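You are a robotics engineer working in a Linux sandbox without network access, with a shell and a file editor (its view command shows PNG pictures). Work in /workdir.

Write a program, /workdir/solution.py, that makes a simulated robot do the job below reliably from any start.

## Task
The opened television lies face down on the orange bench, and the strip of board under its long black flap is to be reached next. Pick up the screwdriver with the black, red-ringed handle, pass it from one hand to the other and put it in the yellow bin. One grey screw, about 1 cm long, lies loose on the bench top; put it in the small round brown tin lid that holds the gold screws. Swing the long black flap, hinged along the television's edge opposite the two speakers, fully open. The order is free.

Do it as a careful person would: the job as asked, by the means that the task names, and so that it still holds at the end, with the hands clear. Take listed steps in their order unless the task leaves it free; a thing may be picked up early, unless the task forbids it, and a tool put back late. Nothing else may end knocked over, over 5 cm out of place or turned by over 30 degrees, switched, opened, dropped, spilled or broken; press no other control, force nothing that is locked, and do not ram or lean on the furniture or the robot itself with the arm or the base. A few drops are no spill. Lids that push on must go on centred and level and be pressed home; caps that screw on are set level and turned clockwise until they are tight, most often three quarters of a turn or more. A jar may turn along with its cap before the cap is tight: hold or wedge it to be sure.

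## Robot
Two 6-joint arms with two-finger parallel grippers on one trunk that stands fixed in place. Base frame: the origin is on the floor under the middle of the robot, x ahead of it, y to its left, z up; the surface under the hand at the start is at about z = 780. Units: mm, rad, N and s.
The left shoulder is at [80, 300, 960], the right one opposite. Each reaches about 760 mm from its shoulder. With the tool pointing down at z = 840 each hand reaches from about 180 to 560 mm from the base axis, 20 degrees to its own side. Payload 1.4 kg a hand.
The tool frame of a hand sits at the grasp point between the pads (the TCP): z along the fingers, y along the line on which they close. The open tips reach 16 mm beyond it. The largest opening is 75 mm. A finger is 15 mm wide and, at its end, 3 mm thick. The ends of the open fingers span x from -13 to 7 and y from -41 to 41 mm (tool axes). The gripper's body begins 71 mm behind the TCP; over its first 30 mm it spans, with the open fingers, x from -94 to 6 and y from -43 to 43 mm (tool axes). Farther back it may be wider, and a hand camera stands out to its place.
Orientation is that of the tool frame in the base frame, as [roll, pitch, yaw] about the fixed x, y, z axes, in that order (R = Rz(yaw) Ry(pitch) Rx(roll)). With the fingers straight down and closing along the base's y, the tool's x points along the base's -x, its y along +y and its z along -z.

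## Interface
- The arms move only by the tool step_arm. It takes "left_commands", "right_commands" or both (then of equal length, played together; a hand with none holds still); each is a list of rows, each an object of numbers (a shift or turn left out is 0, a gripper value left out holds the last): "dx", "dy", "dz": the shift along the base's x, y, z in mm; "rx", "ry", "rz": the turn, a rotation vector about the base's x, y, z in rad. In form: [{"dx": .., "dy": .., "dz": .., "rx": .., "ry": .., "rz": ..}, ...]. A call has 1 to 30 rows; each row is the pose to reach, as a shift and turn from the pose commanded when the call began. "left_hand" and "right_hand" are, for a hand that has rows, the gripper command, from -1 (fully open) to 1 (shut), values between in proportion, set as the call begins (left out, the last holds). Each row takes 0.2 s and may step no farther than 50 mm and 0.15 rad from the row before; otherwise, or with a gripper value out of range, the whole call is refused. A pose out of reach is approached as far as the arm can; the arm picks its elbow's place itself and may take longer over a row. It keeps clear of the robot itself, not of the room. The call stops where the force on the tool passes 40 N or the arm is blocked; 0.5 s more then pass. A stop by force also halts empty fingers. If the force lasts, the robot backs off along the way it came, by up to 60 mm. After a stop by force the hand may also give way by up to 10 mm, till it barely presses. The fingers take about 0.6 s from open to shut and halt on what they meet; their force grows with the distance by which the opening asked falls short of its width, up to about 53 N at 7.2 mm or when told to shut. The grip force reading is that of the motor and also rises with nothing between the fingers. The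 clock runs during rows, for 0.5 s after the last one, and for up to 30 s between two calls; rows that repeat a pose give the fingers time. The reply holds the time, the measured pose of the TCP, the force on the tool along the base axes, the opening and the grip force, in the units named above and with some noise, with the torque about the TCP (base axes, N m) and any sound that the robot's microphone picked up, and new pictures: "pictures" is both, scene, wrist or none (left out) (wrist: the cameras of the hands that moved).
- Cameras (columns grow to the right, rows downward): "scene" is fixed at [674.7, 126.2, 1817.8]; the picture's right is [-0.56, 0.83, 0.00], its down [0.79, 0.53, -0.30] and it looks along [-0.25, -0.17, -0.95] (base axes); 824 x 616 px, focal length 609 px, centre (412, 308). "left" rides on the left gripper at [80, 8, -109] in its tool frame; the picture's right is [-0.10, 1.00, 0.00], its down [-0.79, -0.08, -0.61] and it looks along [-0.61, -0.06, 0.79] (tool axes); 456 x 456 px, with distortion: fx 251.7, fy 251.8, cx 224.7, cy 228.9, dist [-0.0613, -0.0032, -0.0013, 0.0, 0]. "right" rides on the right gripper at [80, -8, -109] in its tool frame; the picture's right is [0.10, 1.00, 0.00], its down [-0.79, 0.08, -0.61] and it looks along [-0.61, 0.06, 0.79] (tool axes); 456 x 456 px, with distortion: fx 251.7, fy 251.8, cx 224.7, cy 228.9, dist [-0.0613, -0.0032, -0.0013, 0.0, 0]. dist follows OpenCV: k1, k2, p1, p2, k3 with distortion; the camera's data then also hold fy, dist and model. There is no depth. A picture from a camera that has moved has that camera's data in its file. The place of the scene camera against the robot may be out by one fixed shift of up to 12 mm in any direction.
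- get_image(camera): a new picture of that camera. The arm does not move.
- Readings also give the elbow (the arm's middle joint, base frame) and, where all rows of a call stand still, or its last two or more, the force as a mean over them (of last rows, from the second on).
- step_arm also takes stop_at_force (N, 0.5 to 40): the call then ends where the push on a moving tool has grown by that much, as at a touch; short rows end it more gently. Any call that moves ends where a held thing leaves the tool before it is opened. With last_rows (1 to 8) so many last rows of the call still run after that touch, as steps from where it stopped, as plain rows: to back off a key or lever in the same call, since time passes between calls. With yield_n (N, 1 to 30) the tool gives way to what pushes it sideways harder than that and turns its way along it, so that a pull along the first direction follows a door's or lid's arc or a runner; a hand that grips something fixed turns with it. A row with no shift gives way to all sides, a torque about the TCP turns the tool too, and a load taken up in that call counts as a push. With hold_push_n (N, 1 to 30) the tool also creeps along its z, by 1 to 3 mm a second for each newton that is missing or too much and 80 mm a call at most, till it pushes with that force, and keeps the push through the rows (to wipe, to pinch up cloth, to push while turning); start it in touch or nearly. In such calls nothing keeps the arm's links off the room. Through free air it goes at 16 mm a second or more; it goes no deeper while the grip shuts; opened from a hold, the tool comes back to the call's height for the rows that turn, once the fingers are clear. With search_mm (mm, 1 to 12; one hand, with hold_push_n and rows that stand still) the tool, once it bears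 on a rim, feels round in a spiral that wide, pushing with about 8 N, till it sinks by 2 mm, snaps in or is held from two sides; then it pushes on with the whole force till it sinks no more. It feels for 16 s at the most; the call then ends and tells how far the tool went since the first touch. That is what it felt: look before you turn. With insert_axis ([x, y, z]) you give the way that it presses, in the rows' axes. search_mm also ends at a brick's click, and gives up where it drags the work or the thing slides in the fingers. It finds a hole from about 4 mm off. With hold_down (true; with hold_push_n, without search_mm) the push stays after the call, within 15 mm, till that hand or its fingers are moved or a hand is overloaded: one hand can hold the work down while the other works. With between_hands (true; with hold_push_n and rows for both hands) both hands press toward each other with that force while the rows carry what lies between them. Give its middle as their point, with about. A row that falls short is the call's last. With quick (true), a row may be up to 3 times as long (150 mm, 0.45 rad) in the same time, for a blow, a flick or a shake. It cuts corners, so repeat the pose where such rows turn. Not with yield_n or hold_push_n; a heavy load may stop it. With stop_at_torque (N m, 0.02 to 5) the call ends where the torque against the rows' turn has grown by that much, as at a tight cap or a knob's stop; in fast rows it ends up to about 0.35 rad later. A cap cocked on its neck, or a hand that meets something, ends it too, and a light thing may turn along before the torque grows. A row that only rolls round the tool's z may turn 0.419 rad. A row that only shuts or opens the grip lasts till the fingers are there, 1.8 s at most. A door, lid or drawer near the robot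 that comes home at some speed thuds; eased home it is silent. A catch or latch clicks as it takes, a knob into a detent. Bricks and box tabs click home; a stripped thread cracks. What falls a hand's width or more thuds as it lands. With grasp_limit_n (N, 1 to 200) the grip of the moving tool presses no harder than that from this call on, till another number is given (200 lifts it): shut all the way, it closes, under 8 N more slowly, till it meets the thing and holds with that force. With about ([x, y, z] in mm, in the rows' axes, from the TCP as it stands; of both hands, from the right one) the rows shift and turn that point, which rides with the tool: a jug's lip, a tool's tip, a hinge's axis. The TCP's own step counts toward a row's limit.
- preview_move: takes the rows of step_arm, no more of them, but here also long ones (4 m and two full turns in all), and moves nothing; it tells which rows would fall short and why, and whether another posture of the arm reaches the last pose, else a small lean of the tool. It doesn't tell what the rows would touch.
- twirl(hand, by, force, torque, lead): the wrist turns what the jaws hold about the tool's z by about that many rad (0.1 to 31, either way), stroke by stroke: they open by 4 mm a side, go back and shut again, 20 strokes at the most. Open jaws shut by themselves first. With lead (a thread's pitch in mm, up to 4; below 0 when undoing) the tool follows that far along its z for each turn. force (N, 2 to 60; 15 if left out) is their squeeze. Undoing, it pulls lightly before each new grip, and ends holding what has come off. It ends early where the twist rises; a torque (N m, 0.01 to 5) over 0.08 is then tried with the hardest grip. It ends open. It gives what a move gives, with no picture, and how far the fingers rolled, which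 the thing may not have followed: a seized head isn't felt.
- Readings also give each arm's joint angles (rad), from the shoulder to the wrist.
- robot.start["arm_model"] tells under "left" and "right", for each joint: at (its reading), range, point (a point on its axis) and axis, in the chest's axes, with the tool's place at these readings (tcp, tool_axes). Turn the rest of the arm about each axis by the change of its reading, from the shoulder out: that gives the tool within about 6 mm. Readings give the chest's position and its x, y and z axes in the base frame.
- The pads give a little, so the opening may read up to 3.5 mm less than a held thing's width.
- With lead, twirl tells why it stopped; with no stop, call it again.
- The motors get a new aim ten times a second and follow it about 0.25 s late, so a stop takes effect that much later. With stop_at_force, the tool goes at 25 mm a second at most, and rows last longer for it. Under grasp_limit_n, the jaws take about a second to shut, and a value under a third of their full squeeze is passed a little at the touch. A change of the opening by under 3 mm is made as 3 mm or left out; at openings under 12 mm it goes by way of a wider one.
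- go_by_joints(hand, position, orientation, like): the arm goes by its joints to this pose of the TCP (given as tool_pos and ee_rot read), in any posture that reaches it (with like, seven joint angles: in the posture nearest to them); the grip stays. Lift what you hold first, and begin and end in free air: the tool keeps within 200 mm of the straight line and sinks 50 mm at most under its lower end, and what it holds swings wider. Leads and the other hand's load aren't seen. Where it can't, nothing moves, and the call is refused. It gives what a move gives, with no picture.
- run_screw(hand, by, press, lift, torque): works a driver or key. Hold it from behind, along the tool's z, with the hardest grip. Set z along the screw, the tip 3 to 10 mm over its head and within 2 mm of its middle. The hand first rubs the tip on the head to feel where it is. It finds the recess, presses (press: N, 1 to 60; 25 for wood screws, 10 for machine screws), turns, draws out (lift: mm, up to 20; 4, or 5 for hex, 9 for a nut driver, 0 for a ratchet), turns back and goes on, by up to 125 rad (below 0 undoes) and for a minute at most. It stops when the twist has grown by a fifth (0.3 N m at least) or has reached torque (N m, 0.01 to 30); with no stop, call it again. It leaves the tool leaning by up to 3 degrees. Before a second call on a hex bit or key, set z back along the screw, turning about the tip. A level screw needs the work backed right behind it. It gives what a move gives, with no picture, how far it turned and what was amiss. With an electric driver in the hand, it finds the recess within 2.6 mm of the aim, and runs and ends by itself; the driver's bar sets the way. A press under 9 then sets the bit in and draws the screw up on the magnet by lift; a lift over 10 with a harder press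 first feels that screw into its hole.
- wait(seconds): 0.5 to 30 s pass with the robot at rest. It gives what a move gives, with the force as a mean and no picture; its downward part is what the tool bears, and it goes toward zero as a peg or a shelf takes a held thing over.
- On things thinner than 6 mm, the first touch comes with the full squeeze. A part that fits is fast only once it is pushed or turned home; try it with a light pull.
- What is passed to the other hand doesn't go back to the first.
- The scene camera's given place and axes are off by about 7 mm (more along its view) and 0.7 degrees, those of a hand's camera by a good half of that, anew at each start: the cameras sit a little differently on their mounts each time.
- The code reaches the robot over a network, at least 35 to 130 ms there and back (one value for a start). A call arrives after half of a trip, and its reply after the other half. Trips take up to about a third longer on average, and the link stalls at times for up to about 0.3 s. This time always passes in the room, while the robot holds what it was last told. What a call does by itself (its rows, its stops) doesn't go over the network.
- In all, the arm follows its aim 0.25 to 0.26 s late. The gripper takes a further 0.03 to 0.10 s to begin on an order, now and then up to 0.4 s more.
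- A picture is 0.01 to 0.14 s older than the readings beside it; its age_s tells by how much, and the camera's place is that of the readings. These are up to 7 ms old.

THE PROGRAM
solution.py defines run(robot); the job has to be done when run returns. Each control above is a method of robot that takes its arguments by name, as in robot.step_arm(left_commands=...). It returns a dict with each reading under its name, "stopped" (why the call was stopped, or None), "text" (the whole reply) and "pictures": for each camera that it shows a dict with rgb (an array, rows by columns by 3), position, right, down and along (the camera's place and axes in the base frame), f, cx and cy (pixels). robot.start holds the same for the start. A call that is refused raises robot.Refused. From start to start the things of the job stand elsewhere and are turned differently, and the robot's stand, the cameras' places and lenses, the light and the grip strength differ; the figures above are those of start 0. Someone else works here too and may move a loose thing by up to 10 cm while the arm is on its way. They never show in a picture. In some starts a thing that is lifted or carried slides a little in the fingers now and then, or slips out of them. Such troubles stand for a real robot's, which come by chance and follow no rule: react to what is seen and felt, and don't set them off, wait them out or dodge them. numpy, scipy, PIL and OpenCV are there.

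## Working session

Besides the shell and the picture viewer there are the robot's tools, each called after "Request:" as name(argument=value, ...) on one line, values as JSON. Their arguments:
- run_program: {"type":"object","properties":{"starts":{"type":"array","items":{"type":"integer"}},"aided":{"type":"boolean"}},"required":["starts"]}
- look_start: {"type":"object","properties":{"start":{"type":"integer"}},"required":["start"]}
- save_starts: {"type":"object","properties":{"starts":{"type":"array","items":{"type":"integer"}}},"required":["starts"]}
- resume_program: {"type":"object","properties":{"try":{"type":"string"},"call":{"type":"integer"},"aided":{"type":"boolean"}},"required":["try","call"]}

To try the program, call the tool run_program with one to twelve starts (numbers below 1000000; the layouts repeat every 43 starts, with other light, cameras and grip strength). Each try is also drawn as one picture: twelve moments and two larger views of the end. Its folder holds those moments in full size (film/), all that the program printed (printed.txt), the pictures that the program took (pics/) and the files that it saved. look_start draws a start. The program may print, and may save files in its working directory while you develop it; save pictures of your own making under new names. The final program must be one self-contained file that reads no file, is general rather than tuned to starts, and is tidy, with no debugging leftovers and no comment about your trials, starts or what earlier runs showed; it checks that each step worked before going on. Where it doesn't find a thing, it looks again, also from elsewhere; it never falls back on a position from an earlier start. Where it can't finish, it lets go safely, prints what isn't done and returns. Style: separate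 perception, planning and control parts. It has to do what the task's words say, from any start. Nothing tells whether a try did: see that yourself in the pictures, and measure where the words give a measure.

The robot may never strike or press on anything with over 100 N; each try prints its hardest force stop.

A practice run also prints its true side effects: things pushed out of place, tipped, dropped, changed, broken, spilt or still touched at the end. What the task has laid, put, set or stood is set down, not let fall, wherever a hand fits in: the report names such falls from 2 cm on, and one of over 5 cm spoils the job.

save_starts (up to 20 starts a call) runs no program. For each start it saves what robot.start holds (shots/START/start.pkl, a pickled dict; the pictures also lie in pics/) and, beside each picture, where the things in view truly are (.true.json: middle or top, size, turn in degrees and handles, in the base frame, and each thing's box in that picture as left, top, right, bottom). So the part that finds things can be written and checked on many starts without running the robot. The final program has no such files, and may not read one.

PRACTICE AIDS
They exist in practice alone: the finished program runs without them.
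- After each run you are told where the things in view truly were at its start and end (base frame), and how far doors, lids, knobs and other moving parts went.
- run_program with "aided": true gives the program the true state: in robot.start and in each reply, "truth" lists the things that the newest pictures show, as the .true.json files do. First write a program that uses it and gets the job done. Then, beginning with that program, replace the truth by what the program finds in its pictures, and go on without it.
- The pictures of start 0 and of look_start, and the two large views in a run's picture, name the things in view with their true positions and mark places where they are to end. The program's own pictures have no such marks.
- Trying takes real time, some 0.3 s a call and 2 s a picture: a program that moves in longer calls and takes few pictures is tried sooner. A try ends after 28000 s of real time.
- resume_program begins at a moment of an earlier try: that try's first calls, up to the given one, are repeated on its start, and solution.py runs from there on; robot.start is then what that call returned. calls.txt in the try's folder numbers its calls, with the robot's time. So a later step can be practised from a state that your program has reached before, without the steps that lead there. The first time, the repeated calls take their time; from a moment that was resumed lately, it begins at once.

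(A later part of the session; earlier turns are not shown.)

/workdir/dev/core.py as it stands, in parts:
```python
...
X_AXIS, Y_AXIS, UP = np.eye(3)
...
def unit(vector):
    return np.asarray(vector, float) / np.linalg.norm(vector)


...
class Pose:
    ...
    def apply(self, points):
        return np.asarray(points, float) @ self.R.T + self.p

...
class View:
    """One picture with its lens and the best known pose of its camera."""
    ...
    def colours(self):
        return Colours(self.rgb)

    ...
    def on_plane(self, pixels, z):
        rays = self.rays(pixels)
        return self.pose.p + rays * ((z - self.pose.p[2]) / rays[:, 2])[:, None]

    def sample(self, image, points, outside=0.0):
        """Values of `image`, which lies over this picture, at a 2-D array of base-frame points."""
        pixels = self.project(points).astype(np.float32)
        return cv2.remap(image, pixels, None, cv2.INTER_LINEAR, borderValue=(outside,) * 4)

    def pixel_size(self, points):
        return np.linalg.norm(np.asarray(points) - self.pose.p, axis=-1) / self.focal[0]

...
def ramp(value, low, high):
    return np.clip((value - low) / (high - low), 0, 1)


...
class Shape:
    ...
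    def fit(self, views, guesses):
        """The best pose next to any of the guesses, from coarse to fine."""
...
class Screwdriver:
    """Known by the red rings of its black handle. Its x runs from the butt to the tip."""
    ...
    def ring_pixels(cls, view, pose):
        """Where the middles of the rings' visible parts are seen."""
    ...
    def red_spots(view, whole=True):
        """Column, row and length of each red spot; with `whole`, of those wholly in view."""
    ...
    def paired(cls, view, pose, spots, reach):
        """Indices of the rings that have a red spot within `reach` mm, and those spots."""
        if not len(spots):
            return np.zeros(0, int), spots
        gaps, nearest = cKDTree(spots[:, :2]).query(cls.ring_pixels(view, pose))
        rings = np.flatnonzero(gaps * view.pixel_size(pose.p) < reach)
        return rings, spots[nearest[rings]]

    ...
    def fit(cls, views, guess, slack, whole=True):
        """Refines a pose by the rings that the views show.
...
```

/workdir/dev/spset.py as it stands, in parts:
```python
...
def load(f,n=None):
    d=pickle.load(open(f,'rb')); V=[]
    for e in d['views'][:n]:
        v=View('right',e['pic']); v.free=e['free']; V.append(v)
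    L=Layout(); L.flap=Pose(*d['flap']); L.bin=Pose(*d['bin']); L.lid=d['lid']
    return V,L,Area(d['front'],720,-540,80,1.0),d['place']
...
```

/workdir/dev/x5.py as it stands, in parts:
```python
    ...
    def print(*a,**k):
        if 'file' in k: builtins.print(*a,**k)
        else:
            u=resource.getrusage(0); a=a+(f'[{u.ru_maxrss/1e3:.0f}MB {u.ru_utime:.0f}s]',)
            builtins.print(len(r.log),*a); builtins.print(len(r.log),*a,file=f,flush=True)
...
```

View /workdir/v/lids.png

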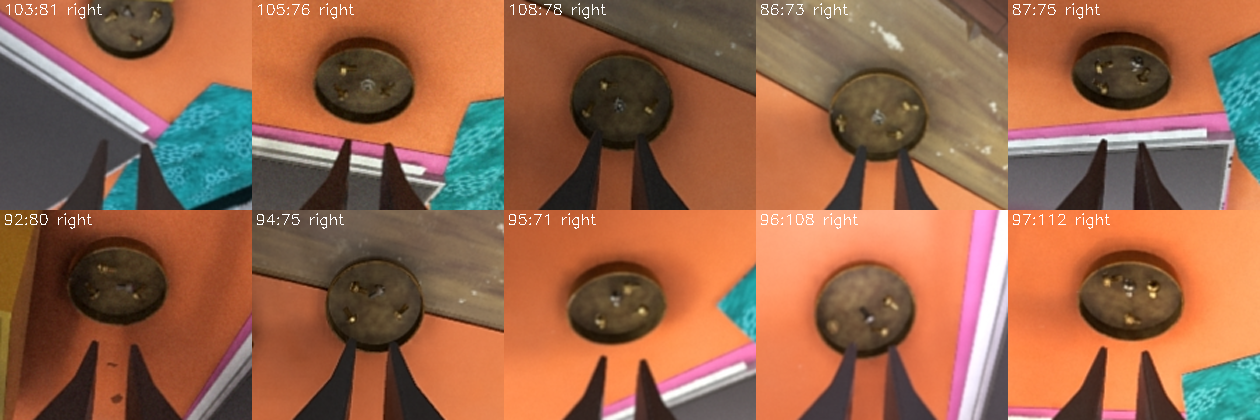

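View /workdir/v/m.png

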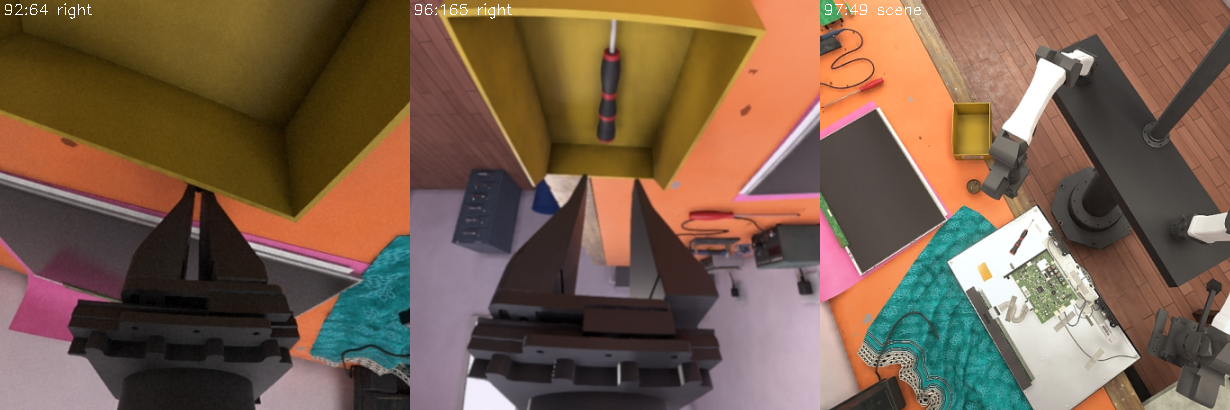

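```bash
cd /workdir; cat > dev/d40.py <<'E'
"all candidates of Screwdriver.find in the pictures where the program looked for it"
import sys,pickle,re,glob; sys.path.insert(0,'/workdir/dev')
import numpy as np
from core import *
def cands(view,height,cls=Screwdriver):
    spots=cls.red_spots(view); out=[]
    if len(spots)<3: return out
    places=view.on_plane(spots[:,:2],height+5)-5*UP; dark=ramp(-view.colours.brightness,-0.6,-0.4)
    for i,j in permutations(range(len(spots)),2):
        span=places[j]-places[i]
        if not(0.75<np.linalg.norm(span)/22.5<1.3 and 0.98<spots[i,2]/spots[j,2]<1.8): continue
        pose=cls.pose(places[i]-unit(span)*cls.RINGS[1],span)
        if len(cls.paired(view,pose,spots,11)[0])<3: continue
        pose=cls.fit([view],pose,[20,20,12,20,3]); rings,seen=cls.paired(view,pose,spots,11)
        black=view.sample(dark,pose.apply(np.outer(cls.BLACK,X_AXIS))[None],1.0).mean()
        if len(rings)<3 or black<0.7: continue
        miss=np.linalg.norm(cls.ring_pixels(view,pose)[rings]-seen[:,:2],axis=1).mean(); ps=view.pixel_size(pose.p)
        if miss<2.5: out.append((pose.apply(44*X_AXIS),len(rings),miss,miss*ps,black,(seen[:,2]*ps/(2*cls.RING_RADII[rings])),ps))
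    return out
R=[]
for d in sorted(glob.glob('/workdir/runs/02[4-8]_start*')):
    t=open(d+'/notes.txt').read(); s,log=pickle.load(open(d+'/log.pkl','rb'))
    for c in {int(m) for m in re.findall(r'^(\d+) (?:lies|sd) ',t,re.M)}|{i+1 for i,(n,k,o) in enumerate(log) if k.get('camera')=='scene' and 70<i<90}:
        n,k,o=log[c-1]
        if n!='get_image': continue
        v=View(k['camera'],o['pictures'][k['camera']])
        for h in (808.5,789.5):
            for x in cands(v,h): R.append((d.split('/')[-1],c,k['camera'],h)+x)
pickle.dump(R,open('/tmp/sdc.pkl','wb'))
E
python3 dev/d40.py; python3 - <<'E'
import pickle,numpy as np
np.set_printoptions(precision=2,suppress=True,linewidth=200,legacy='1.25')
R=pickle.load(open('/tmp/sdc.pkl','rb')); print(len(R))
for r in R:
    if r[0]=='028_start96' and r[1]==165: print(*r[2:])
for cam in ('scene','left','right'):
    S=[r for r in R if r[2]==cam]
    for nm,f in (('miss',lambda r:r[6]),('mm',lambda r:r[7]),('black',lambda r:r[8]),('minw',lambda r:r[9].min()),('maxw',lambda r:r[9].max()),('ps',lambda r:r[10])):
        print(cam,nm,np.percentile([f(r) for r in S],[0,2,10,50,90,98,100]))
E
```

```text
243
right 808.5 [ 318.06 -346.08  804.49] 3 1.6929031097677425 1.4810459568708307 0.76662195 [0.27 0.43 0.48] 0.8748557128434967
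right 808.5 [ 324.43 -344.54  812.43] 3 0.2783664623613449 0.24918204346330985 0.8001293 [0.45 0.49 0.49] 0.8951582793039522
right 808.5 [ 461.21 -372.29  795.07] 4 0.3147276171100393 0.30575869174219683 0.97339994 [0.67 0.94 1.21 1.35] 0.971502579118417
right 808.5 [ 304.57 -381.56  809.65] 4 1.1563136141275558 1.0934356941151944 0.7806397 [0.86 0.18 0.22 0.17] 0.9456220879490351
right 808.5 [ 304.59 -384.68  807.1 ] 4 1.3729415453940599 1.3078261263181286 0.7404038 [0.41 0.18 0.22 0.17] 0.9525723296127353
right 808.5 [ 261.47 -407.61  801.1 ] 3 1.2397543031452518 1.3864256414130844 0.7258933 [0.21 0.24 0.3 ] 1.1183067789284764
right 808.5 [ 300.89 -399.48  815.44] 3 2.145713325220006 2.147007493712201 0.82066745 [0.94 0.16 0.19] 1.0006031413782
right 808.5 [ 251.44 -435.61  813.84] 3 1.0256393560330217 1.519051648036418 0.96654034 [0.33 0.4  0.27] 1.4810777678343208
right 808.5 [ 196.99 -485.41  814.55] 3 1.4918784715176312 2.5847229788613237 1.0 [0.41 0.43 0.41] 1.7325291759401713
right 789.5 [ 295.24 -355.93  776.61] 3 1.7963735105580028 1.8336884245037413 0.7097743 [0.85 0.47 0.3 ] 1.0207723581573787
right 789.5 [ 298.99 -353.98  773.41] 3 0.5133452100344821 0.5674161948616859 0.7336785 [1.35 0.28 0.29] 1.1053306503504179
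right 789.5 [ 285.39 -354.2   783.27] 3 1.2839581846686166 1.2885138585651508 0.74927026 [0.2  0.19 1.34] 1.0035481481803163
right 789.5 [ 311.31 -351.17  798.18] 3 1.7348011542195672 1.599794422164241 0.76641184 [0.29 0.45 0.5 ] 0.922177402449296
right 789.5 [ 308.14 -355.19  796.65] 3 1.4796936851309475 1.4274159203961174 0.7400827 [1.18 0.47 0.53] 0.9646698737311948
right 789.5 [ 283.17 -367.11  770.93] 3 1.5828410965359998 1.8338852015421128 0.81530744 [0.48 0.57 0.34] 1.1586034792472317
right 789.5 [ 460.99 -374.33  792.87] 4 0.2337075543466276 0.22946093753851163 0.97339994 [0.67 0.94 1.22 1.36] 0.9818293558375202
right 789.5 [ 293.72 -391.54  800.92] 4 1.3411837926148575 1.366535112504152 0.77840483 [0.93 0.19 0.23 0.18] 1.0189021967226937
right 789.5 [ 289.43 -393.9   797.7 ] 4 1.693380624937226 1.7644198078511024 0.7596018 [0.95 0.19 0.24 0.19] 1.0419511017592455
right 789.5 [ 292.76 -395.63  797.54] 4 1.3924076731706299 1.4368245420928016 0.750926 [0.44 0.19 0.24 0.18] 1.0318993278893895
right 789.5 [ 239.28 -425.83  786.29] 3 1.0633010334424777 1.331647517349638 0.7278015 [0.23 0.26 0.34] 1.2523711305333527
right 789.5 [ 278.73 -403.91  789.62] 3 0.42279602879964395 0.5826512305347108 0.70582116 [0.26 0.37 0.84] 1.3780905941546098
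scene miss [0.08 0.09 0.12 0.21 0.33 0.43 0.49]
scene mm [0.18 0.18 0.23 0.39 0.6  0.9  1.12]
scene black [0.75 0.78 0.84 0.99 1.   1.   1.  ]
scene minw [0.32 0.33 0.49 0.71 0.87 0.96 0.98]
scene maxw [0.86 0.88 0.9  0.96 1.07 1.14 1.17]
scene ps [1.31 1.37 1.66 1.91 2.28 2.33 2.34]
left miss [0.14 0.16 0.19 0.31 0.47 0.64 0.76]
left mm [0.12 0.15 0.17 0.28 0.47 0.96 1.78]
left black [0.72 0.77 1.   1.   1.   1.   1.  ]
left minw [0.64 0.68 0.97 1.08 1.17 1.19 1.22]
left maxw [1.15 1.17 1.2  1.29 1.38 1.52 1.53]
left ps [0.81 0.82 0.83 0.86 0.94 2.44 2.46]
right miss [0.1  0.15 0.23 0.49 1.38 1.75 2.15]
right mm [0.1  0.15 0.23 0.51 1.43 1.93 2.58]
right black [0.71 0.72 0.76 1.   1.   1.   1.  ]
right minw [0.16 0.17 0.25 0.61 0.73 0.79 0.8 ]
right maxw [0.3  0.38 0.53 1.21 1.32 1.38 1.43]
right ps [0.86 0.87 0.95 1.01 1.05 1.41 1.73]
```

```bash
cd /workdir && ls && wc -l src/*.py && cat src/c_things.py
```

```text
__pycache__
dev
pics
runs
shots
solution.py
src
start0
v
   207 src/a_geometry.py
   506 src/b_camera.py
   465 src/c_things.py
   262 src/d_planning.py
   223 src/e_control.py
   606 src/f_job.py
  2269 total


# =================================================================================================
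# Perception: the things
# =================================================================================================

def circle(radius, z, count=24):
    return np.array([radius * heading(a) + z * UP for a in np.arange(count) * 2 * np.pi / count])


@dataclass(frozen=True)
class Sighting:
    """A pose, and what the view that shows it best makes of it."""
    pose: Pose
    clarity: float          # mean contrast along the outline, as far as that is in view
    seen: float             # share of the outline that is in view


class Shape:
    """A convex thing that lies flat and stands out by its colour."""

    corners: np.ndarray
    LEAST_CLARITY: float
    LEAST_SEEN = 0.5
    WIDTHS = (8, 4, 2)

    def likeness(self, view):
        raise NotImplementedError

    def guesses(self, view):
        raise NotImplementedError

    def all_guesses(self, views):
        return [guess for view in views for guess in self.guesses(view)]

    def fit(self, views, guesses):
        """The best pose next to any of the guesses, from coarse to fine."""
        radius = np.linalg.norm(self.corners[:, :2], axis=1).max()
        height = guesses[0].p[2]
        images = [(view, self.likeness(view), view.free) for view in views]

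        def pose(x):
            return Pose.flat([x[0], x[1], height], x[2] / radius)

        def score(x):
            corners = pose(x).apply(self.corners)
            return sum(outline.contrast(corners) for outline in outlines) / len(views)

        trials = [np.r_[guess.p[:2], guess.yaw * radius] for guess in guesses]
        for width in self.WIDTHS:
            outlines = [Outline(*image, max(1.3, width / image[0].pixel_size(guesses[0].p)))
                        for image in images]
            peaks = sorted((climb(score, x, width) for x in trials), key=lambda peak: -peak[1])
            trials = [x for x, _ in peaks[:4]]
        best = pose(trials[0])
        steps = [outline.steps(best.apply(self.corners)) for outline in outlines]
        return Sighting(best, *max((np.mean(rise * seen) / max(seen.mean(), 0.3), seen.mean())
                                   for rise, seen in steps))

    def find(self, view, expected=None):
        """The thing's pose in a view, or None."""
        guesses = ([expected] if expected else []) + self.guesses(view)
        if not guesses:
            return None
        sighting = self.fit([view], guesses)
        good = sighting.clarity > self.LEAST_CLARITY and sighting.seen > self.LEAST_SEEN
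        return sighting.pose if good else None


def stands_out(view, likeness, area, z, inside, around, yaws):
    """The pose at which the points `inside` most exceed all groups of points `around` but one."""
    image = blurred(view.sample(likeness, area.points(z)), 1.0)

    def mean_at(points, yaw):
        cells = np.round(points[:, :2] @ rotation(UP * yaw)[:2, :2].T / area.step).astype(int)
        half = abs(cells).max(0)
        kernel = np.zeros(2 * half + 1, np.float32)
        np.add.at(kernel, tuple((cells + half).T), 1 / len(cells))
        return cv2.filter2D(image, -1, kernel, borderType=cv2.BORDER_CONSTANT)

    scores = np.array([mean_at(inside, yaw) - np.sort([mean_at(g, yaw) for g in around], 0)[-2]
                       for yaw in yaws])
    turn, row, column = np.unravel_index(scores.argmax(), scores.shape)
    return area.point(row, column, z), yaws[turn]


class Bin(Shape):
    """Its x runs along its length, towards the low end."""

    HALF_LENGTH, HALF_WIDTH, HEIGHT, WALL = 88, 62, 75, 3
    LEAST_CLARITY = 0.35
    WIDTHS = (20, 8, 3)
    corners = np.vstack([grid([-88, 0, 88], [-62, 0, 62], [0, 55]),
                         grid([-88, -36, 16, 68], [-62, 0, 62], [75])])

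    def likeness(self, view):
        """Yellow, with the hole filled that its label leaves."""
        yellow = view.colours.yellow
        solid = ndimage.binary_fill_holes(cv2.dilate(np.uint8(yellow > 0.5), disc(2)))
        return np.maximum(yellow, cv2.erode(np.uint8(solid), disc(3)))

    def guesses(self, view):
        count, _, boxes, middles = cv2.connectedComponentsWithStats(view.yellow_patches)
        if count < 2:
            return []
        places = view.on_plane(middles[1:], BENCH_Z + self.HEIGHT / 2)
        sizes = boxes[1:, cv2.CC_STAT_AREA] * view.pixel_size(places) ** 2 * WORKSPACE.holds(places)
        x, y, _ = places[sizes.argmax()]
        turns = np.arange(12) * 30 * DEG
        return [Pose.flat([x, y, BENCH_Z], yaw) for yaw in turns] if sizes.max() > 5000 else []

    def find(self, view, expected=None):
        """An arm may hide part of it, so an unexpected pose must cover more yellow."""
        pose = super().find(view, expected)
        if pose is None or expected is None or np.linalg.norm(pose.p - expected.p) < 8:
            return pose
        new, old = ((view.outline([p.apply(self.corners)], 2) & view.yellow_patches).sum()
                    for p in (pose, expected))
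        return pose if new > 1.02 * old else expected


class Lid:
    """Known by the two circles of its rim and its floor; on bare wood its colour tells little."""

    RADIUS, HEIGHT = 25, 9
    FLOOR_Z = BENCH_Z + 1
    RANGE = Area(290, 760, -580, 80, 1.25)
    LEAST_ROUNDNESS = 0.4
    LEAST_GREYNESS = 0.22

    @classmethod
    def roundness(cls, view, area, z, radius):
        """For each place, how well the edges in the plane `z` follow a circle about it."""
        points = area.points(z)
        image = view.sample(np.log(view.rgb.astype(np.float32) + 15), points)
        down, across = np.gradient(blurred(image, 0.7), area.step, axis=(0, 1))
        edges = ((down + 1j * across) ** 2).sum(2) / ((down ** 2 + across ** 2).sum(2) + 0.06 ** 2)
        edges *= cv2.erode(view.sample(view.free, points), disc(2))
        half = int((radius + 4) / area.step)
        x, y = np.mgrid[-half:half + 1, -half:half + 1] * area.step
        ring = np.exp(-(np.hypot(x, y) - radius) ** 2 / 2)
        kernel = ring / ring.sum() * np.exp(2j * np.arctan2(y, x))
        return sum(cv2.filter2D(part(edges), -1, part(kernel)) for part in (np.real, np.imag))

    @classmethod
    def rate(cls, view, area):
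        colours = view.colours
        brown = band(colours.hue, 15, 70, 5) * band(colours.saturation, 0.12, 0.85, 0.08)
        brown = blurred(view.sample(brown * (1 - colours.orange * (colours.hue < 22)),
                                    area.points(cls.FLOOR_Z)), 10 / area.step)
        rim = cls.roundness(view, area, BENCH_Z + cls.HEIGHT, cls.RADIUS - 0.5)
        floor = cls.roundness(view, area, cls.FLOOR_Z, cls.RADIUS - 0.5)
        return (rim + floor) / 2 * ramp(brown, 0.1, 0.4)

    @classmethod
    def find(cls, view, area=RANGE):
        """The middle of the lid's floor, or None."""
        for _ in range(2):
            rating = cls.rate(view, area)
            place = area.point(*np.unravel_index(rating.argmax(), rating.shape), cls.FLOOR_Z)
            area = Area.around(place, 40, 0.7)
        cls.last = rating.max()
        return place if rating.max() > cls.LEAST_ROUNDNESS else None

    @classmethod
    def greyness(cls, view, place):
        """How much the greyest spot in the lid stands out from its brown, gold and shade."""
        points = Area.around(place, cls.RADIUS + 5, 0.5).points(cls.FLOOR_Z + 4)
        inside = np.linalg.norm((points - place)[..., :2], axis=-1) < cls.RADIUS - 3
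        inside &= cv2.erode(view.sample(view.free, points), disc(5)) > 0
        if not inside.any():
            return 0.0
        image = blurred(view.sample(view.rgb.astype(np.float32), points), 2)
        red, green, blue = np.log(image[inside] + 12).T
        grey = blue - red - 0.4 * np.maximum(np.median(green) - green, 0)
        return float(grey.max() - np.median(grey))


class Flap(Shape):
    """Its origin is the middle of the hinge and its y the axis; x points off the television."""

    HALF_LENGTH, WIDTH = 160, 31
    SIDE = -273                 # the y of the television's right side
    HINGE_Z = BENCH_Z + 24
    SHUT, OPEN = 15 * DEG, 145 * DEG
    RANGE = Area(450, 830, -150, 640, 3.0)
    LEAST_CLARITY = 0.25
    LEAST_SEEN = 0.35

    def __init__(self, angle=SHUT):
        self.corners = np.array([self.across(angle, radius) + y * Y_AXIS
                                 for radius in (0, self.WIDTH)
                                 for y in np.linspace(-self.HALF_LENGTH, self.HALF_LENGTH, 5)])

    @staticmethod
    def across(angle, radius):
        """A point beside the hinge; the angle is 0 when level over the television."""
        return radius * np.array([-np.cos(angle), 0, np.sin(angle)])

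    @classmethod
    def aligned(cls, view, pose):
        """The pose slid along the hinge till the television's grey side is where it is seen."""
        slides = np.arange(-70, 71)
        points = pose.apply(grid(np.arange(-280, -20, 4), cls.SIDE + slides, [-5]))
        colour = view.sample(view.colours.saturation, points.reshape(-1, len(slides), 3)).mean(0)
        fall = -ndimage.gaussian_filter1d(colour, 2, order=1)
        return pose.shifted(pose.R[:, 1] * slides[fall.argmax()] * (fall.max() > 0.03))

    @classmethod
    def is_open(cls, view, pose):
        """When open, it hides the cloth that lies behind the television."""
        points = pose.apply([cls.across(cls.OPEN, radius) + grid([0], range(-150, 151, 5), [0])
                             for radius in (20, 23, 26)])
        seen = view.sample(view.free, points).sum()
        cloth = view.sample(view.colours.teal * view.free, points).sum()
        note('flap seen', seen, cloth)
        return cloth < 0.3 * seen

    def likeness(self, view):
        red, green, _ = cv2.split(blurred(view.rgb.astype(np.float32), 0.7) + 8)
        neutral = ramp(red / green, 0.65, 0.9) * ramp(-red / green, -1.6, -1.3)
        return neutral * ramp(-view.colours.brightness, -0.7, -0.45)

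    def guesses(self, view):
        along = np.arange(-150, 151, 6)
        ends = [grid([-8, 0, 8], side * np.array([168, 174])) for side in (-1, 1)]
        sides = [grid([u], half) for u in (-34, 26) for half in np.split(along[1:], 2)]
        place, yaw = stands_out(view, self.likeness(view) * view.free, self.RANGE, self.HINGE_Z + 4,
                                grid([-8, 0, 8], along), ends + sides, np.arange(-24, 25, 3) * DEG)
        hinge = place + heading(yaw) * self.WIDTH / 2
        return [Pose.flat([*hinge[:2], self.HINGE_Z], yaw)]


class Screwdriver:
    """Known by the red rings of its black handle. Its x runs from the butt to the tip."""

    LENGTH, HANDLE, RADIUS = 129, 89, 9.5
    THINNEST = 13                       # of the parts of the handle that give a safe hold
    RINGS = np.array([2.0, 32.5, 55.0, 87.5])
    RING_RADII = np.array([8.0, 7.7, 5.3, 5.6])
    RING_FACES = np.array([0, 0, 0, 1.06])      # red facing the tip, against red facing outward
    BLACK = np.array([12.0, 22.0, 43.0, 66.0, 76.0])
    PIECES = [grid([0, HANDLE], [-9.5, 9.5], [-9.5, 9.5]), grid([HANDLE, LENGTH], [-2, 2], [-2, 2])]

    @staticmethod
    def pose(butt, direction):
        x = unit(direction)
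        y = unit(np.cross(UP, x))
        return Pose(np.array(butt, float), np.array([x, y, np.cross(x, y)]).T)

    @classmethod
    def ring_pixels(cls, view, pose):
        """Where the middles of the rings' visible parts are seen."""
        axis = pose.R[:, 0]
        middles = pose.p + np.outer(cls.RINGS, axis)
        ahead = (view.pose.p - middles) @ axis
        outward = view.pose.p - middles - np.outer(ahead, axis)
        face = cls.RING_FACES * np.maximum(ahead, 0)
        shift = outward * (cls.RING_RADII * np.pi / 4)[:, None] + np.outer(1.5 * face, axis)
        return view.project(middles + shift / (np.linalg.norm(outward, axis=1) + face)[:, None])

    @staticmethod
    def red_spots(view, whole=True):
        """Column, row and length of each red spot; with `whole`, of those wholly in view."""
        red = view.colours.red
        labels, count = ndimage.label(red > 0.3)
        hidden = cv2.dilate(1 - view.free, disc(1), borderValue=1) * whole
        index = np.arange(1, count + 1)
        sizes = ndimage.sum(red, labels, index)
        index = index[(sizes > 1) & (sizes < 1500) & (ndimage.sum(hidden, labels, index) == 0)]
        members, spots = ndimage.value_indices(labels, ignore_value=0), []
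        for label in index:
            pixels, weights = np.array(members[label][::-1]), red[members[label]]
            spread = np.linalg.eigvalsh(np.cov(pixels, aweights=weights, bias=True))[1]
            spots.append([*np.average(pixels, 1, weights), np.sqrt(12 * spread + 1)])
        return np.reshape(spots, (-1, 3))

    @classmethod
    def paired(cls, view, pose, spots, reach):
        """Indices of the rings that have a red spot within `reach` mm, and those spots."""
        if not len(spots):
            return np.zeros(0, int), spots
        gaps, nearest = cKDTree(spots[:, :2]).query(cls.ring_pixels(view, pose))
        rings = np.flatnonzero(gaps * view.pixel_size(pose.p) < reach)
        return rings, spots[nearest[rings]]

    @classmethod
    def find(cls, view, height):
        """The pose of the screwdriver if it lies level at about this height, else None.

        Of the two inner rings, the one nearer to the butt is the wider.
        """
        spots = cls.red_spots(view)
        if len(spots) < 3:
            return None
        places = view.on_plane(spots[:, :2], height + 5) - 5 * UP
        dark = ramp(-view.colours.brightness, -0.6, -0.4)
        best, least_miss = None, 2.5
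        for i, j in permutations(range(len(spots)), 2):
            span = places[j] - places[i]
            spaced = 0.75 < np.linalg.norm(span) / (cls.RINGS[2] - cls.RINGS[1]) < 1.3
            if not (spaced and 0.98 < spots[i, 2] / spots[j, 2] < 1.8):
                continue
            pose = cls.pose(places[i] - unit(span) * cls.RINGS[1], span)
            if len(cls.paired(view, pose, spots, 11)[0]) < 3:
                continue
            pose = cls.fit([view], pose, [20, 20, 12, 20, 3])
            rings, seen = cls.paired(view, pose, spots, 11)
            black = view.sample(dark, pose.apply(np.outer(cls.BLACK, X_AXIS))[None], 1.0).mean()
            if len(rings) < 3 or black < 0.7:
                continue
            miss = np.linalg.norm(cls.ring_pixels(view, pose)[rings] - seen[:, :2], axis=1).mean()
            if miss < least_miss:
                best, least_miss = pose, miss
        return best

    @classmethod
    def fit(cls, views, guess, slack, whole=True):
        """Refines a pose by the rings that the views show.

        `slack` is how far it may be off: along the guess's three axes, and by how much the
        handle's two ends may differ along its y and z.
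        """
        pairs = [(view, *cls.paired(view, guess, cls.red_spots(view, whole), 11)) for view in views]

        def pose(x):
            half = np.r_[cls.HANDLE, x[3:]] / 2
            middle = x[:3] + X_AXIS * cls.HANDLE / 2
            return cls.pose(guess.apply(middle - half), guess.R @ half)

        def misses(x):
            return np.concatenate([(cls.ring_pixels(view, pose(x))[rings] - spots[:, :2]).ravel()
                                   for view, rings, spots in pairs] + [x / slack])

        return pose(optimize.least_squares(misses, np.zeros(5), loss="soft_l1").x)

    @classmethod
    def track(cls, view, guess, slack):
        """The pose near `guess`, though it may have slid lengthwise, that a view shows; or None."""
        spots, best, best_score = cls.red_spots(view, whole=False), None, 0.9
        for slide in (0, -9, 9, -18, 18):
            pose = cls.fit([view], guess.shifted(slide * guess.R[:, 0]), slack, whole=False)
            rings, seen = cls.paired(view, pose, spots, 4)
            misses = np.linalg.norm(cls.ring_pixels(view, pose)[rings] - seen[:, :2], axis=1)
            turned = np.linalg.norm(pose.R[:, 0] - guess.R[:, 0])
            moved = np.linalg.norm(pose.p - guess.p) + 50 * turned
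            score = np.sum(1 / (1 + misses ** 2 / 9)) - moved / 40
            if score > best_score:
                best, best_score = pose, score
                cls.last = (rings, misses.round(1), round(moved, 1))
        return best


def nearest_cloth(view, place):
    """The point of the cloth next to a place on the bench, or None if that is far."""
    points = Area.around(place, 35, 1.0).points(BENCH_Z)
    cloth = points[view.sample(view.colours.teal, points) > 0.5]
    return min(cloth, key=lambda point: np.linalg.norm(point - place), default=None)


def consensus(values, weights):
    """A weighted median along the first axis; zero where nothing has weight."""
    order = np.argsort(values, 0)
    values = np.take_along_axis(values, order, 0)
    totals = np.take_along_axis(np.broadcast_to(weights, values.shape), order, 0).cumsum(0)
    middles = [np.take_along_axis(values, (totals >= share * totals[-1]).argmax(0)[None], 0)[0]
               for share in (0.4, 0.6)]
    return np.mean(middles, 0) * (totals[-1] > 0)


@dataclass(frozen=True)
class Speck:
    """A small grey spot on the bench: the screw if it stands proud, else a mark in the paint."""
    place: np.ndarray
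    strength: float
    views: int
    bare: float             # share of the bench's own colours around it
    relief: float

    LIKELY, SURE = 0.01, 0.1

    @property
    def merit(self):
        proud = band(self.place[2] - BENCH_Z, 3, 10, 1.5)
        return (self.strength * (0.1 + proud) * (0.1 + 0.9 * ramp(self.relief, 0.01, 0.06))
                * ramp(self.views, 0.5, 3) * ramp(self.bare, 0.4, 0.9))


class Screw:
    """The loose grey screw, which is only a few pixels wide."""

    LENGTH, HEAD_HEIGHT = 10, 5
    SIZE = 2.1                  # scale of the spot that its head makes
    HEIGHTS = BENCH_Z + np.arange(-3, 13.0)

    @classmethod
    def spottiness(cls, view, area, z):
        """Round spots that are greyer, but not much lighter, than what is around them."""
        red, _, blue = cv2.split(np.log(view.rgb.astype(np.float32) + 12))
        points = area.points(z)
        grey = blurred(view.sample(blue - 1.4 * red, points), cls.SIZE / area.step)
        slopes = np.gradient(grey, area.step)
        (xx, xy), (_, yy) = (np.gradient(slope, area.step) for slope in slopes)
        return cls.SIZE ** 2 * (-(xx + yy) / 2 - np.hypot((xx - yy) / 2, xy))

    @classmethod
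    def weight(cls, view, area, z, hiding):
        """How much a view tells about each place: nothing where it is hidden, little from afar."""
        points = area.points(z)
        hidden = view.outline(hiding, 2) | view.yellow_patches | np.uint8(view.colours.teal > 0.5)
        free = view.sample(view.free & ~hidden, points)
        return cv2.erode(free, disc(5 / area.step)) / view.pixel_size(points) ** 2

    @classmethod
    def specks(cls, views, area, hiding, allowed, count=16):
        """The strongest spots in an area, each at the height at which the views agree on it."""
        z = BENCH_Z + 6
        weights = np.array([cls.weight(view, area, z, hiding) for view in views])
        spots = consensus(np.array([cls.spottiness(view, area, z) for view in views]), weights)
        spots *= ramp((weights > 0).sum(0), 0.5, 3) * allowed(area.points(z))
        rows, columns = np.nonzero((spots == cv2.dilate(spots, disc(5 / area.step))) & (spots > 0))
        strongest = np.argsort(-spots[rows, columns])[:count]
        return [cls.examine([view for view, w in zip(views, weights[:, row, column]) if w],
                            area.point(row, column, z))
                for row, column in zip(rows[strongest], columns[strongest])]

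    @classmethod
    def spot(cls, view, expected, reach):
        """Place and strength of the strongest spot within `reach` of the expected place."""
        area = Area.around(expected, reach + 9, 0.4)
        points = area.points(expected[2])
        apart = np.linalg.norm(points - expected, axis=-1)
        cloth = cv2.dilate(view.sample(view.colours.teal, points), disc(4 / area.step)) > 0.5
        spots = cls.spottiness(view, area, expected[2]) * (apart < reach) * ~cloth
        return points[np.unravel_index(spots.argmax(), spots.shape)], float(spots.max())

    @classmethod
    def relief(cls, views, weights, place):
        """How much more the views differ about the bench behind a spot than about that around."""
        points, patches = Area.around(place, 20, 0.5).points(BENCH_Z), []
        for view in views:
            patch = view.sample(np.log(view.rgb.astype(np.float32) + 12), points)
            blur = np.sqrt(max(4 - view.pixel_size(place) ** 2, 0.4))
            patches.append(blurred(patch, blur) - cv2.medianBlur(np.uint8(40 * patch), 41) / 40)
        excess = []
        for view, odd in zip(views, np.linalg.norm(patches - np.median(patches, 0), axis=-1)):
            apart = np.linalg.norm(points - view.on_plane(view.project(place), BENCH_Z), axis=-1)
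            outward = odd.ravel()[apart.argsort(None)]
            excess.append(outward[:100].mean() - np.percentile(outward[600:1800], 75))
        return float(np.average(excess, weights=weights))

    @classmethod
    def examine(cls, views, place):
        """The speck next to `place`, with all that tells a screw from a mark."""
        area = Area.around(place, 14, 0.5)
        weights = np.array([view.pixel_size(place) ** -2 for view in views])
        spots = np.array([[cls.spottiness(view, area, z) for z in cls.HEIGHTS] for view in views])
        spots = spots[:, :, 16:-16, 16:-16]
        stack = np.average(np.sqrt(np.maximum(spots, 0)), 0, weights)
        level, row, column = np.unravel_index(stack.argmax(), stack.shape)
        place = area.point(row + 16, column + 16, cls.HEIGHTS[level])
        around = (np.vstack([circle(7, BENCH_Z), circle(10, BENCH_Z)]) + place * [1, 1, 0])[None]
        bare = np.max([view.sample(view.colours.bench, around)[0] for view in views], 0).mean()
        strength = float(consensus(spots[:, level, row, column], weights))
        return Speck(place, strength, len(views), float(bare), cls.relief(views, weights, place))
```

```bash
cd /workdir && cat dev/d40.py; cat dev/build.sh; cat dev/final.py; cat dev/ed.py
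```

```text
"all candidates of Screwdriver.find in the pictures where the program looked for it"
import sys,pickle,re,glob; sys.path.insert(0,'/workdir/dev')
import numpy as np
from core import *
def cands(view,height,cls=Screwdriver):
    spots=cls.red_spots(view); out=[]
    if len(spots)<3: return out
    places=view.on_plane(spots[:,:2],height+5)-5*UP; dark=ramp(-view.colours.brightness,-0.6,-0.4)
    for i,j in permutations(range(len(spots)),2):
        span=places[j]-places[i]
        if not(0.75<np.linalg.norm(span)/22.5<1.3 and 0.98<spots[i,2]/spots[j,2]<1.8): continue
        pose=cls.pose(places[i]-unit(span)*cls.RINGS[1],span)
        if len(cls.paired(view,pose,spots,11)[0])<3: continue
        pose=cls.fit([view],pose,[20,20,12,20,3]); rings,seen=cls.paired(view,pose,spots,11)
        black=view.sample(dark,pose.apply(np.outer(cls.BLACK,X_AXIS))[None],1.0).mean()
        if len(rings)<3 or black<0.7: continue
        miss=np.linalg.norm(cls.ring_pixels(view,pose)[rings]-seen[:,:2],axis=1).mean(); ps=view.pixel_size(pose.p)
        if miss<2.5: out.append((pose.apply(44*X_AXIS),len(rings),miss,miss*ps,black,(seen[:,2]*ps/(2*cls.RING_RADII[rings])),ps))
    return out
R=[]
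for d in sorted(glob.glob('/workdir/runs/02[4-8]_start*')):
    t=open(d+'/notes.txt').read(); s,log=pickle.load(open(d+'/log.pkl','rb'))
    for c in {int(m) for m in re.findall(r'^(\d+) (?:lies|sd) ',t,re.M)}|{i+1 for i,(n,k,o) in enumerate(log) if k.get('camera')=='scene' and 70<i<90}:
        n,k,o=log[c-1]
        if n!='get_image': continue
        v=View(k['camera'],o['pictures'][k['camera']])
        for h in (808.5,789.5):
            for x in cands(v,h): R.append((d.split('/')[-1],c,k['camera'],h)+x)
pickle.dump(R,open('/tmp/sdc.pkl','wb'))
#!/bin/bash
# usage: build.sh [extra files appended after src]
cd /workdir; cat src/*.py > dev/core.py; cat dev/core.py "$@" > solution.py; python3 -m py_compile solution.py
"writes solution.py from src/ without the notes"
import re,glob,sys
t=''.join(open(f).read() for f in sorted(glob.glob('/workdir/src/*.py')))
t=t.replace('def note(*words):\n    print(*words)\n\n\n','')
L=[l for l in t.split('\n') if not re.match(r'\s*(note\(|cls\.last = )',l)]
t='\n'.join(L)
assert 'note(' not in t and '.last' not in t
open(sys.argv[1] if len(sys.argv)>1 else '/workdir/solution.py','w').write(t)
def edit(path,*pairs):
    path='/workdir/src/'+path if '/' not in path else path
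    s=open(path).read()
    for a,b in pairs:
        if isinstance(a,tuple):
            i=s.index(a[0]); j=s.index(a[1],i+1) if a[1] else len(s); s=s[:i]+b+s[j:]
        else:
            assert s.count(a)==1,(a,s.count(a))
            s=s.replace(a,b)
    open(path,'w').write(s)
```

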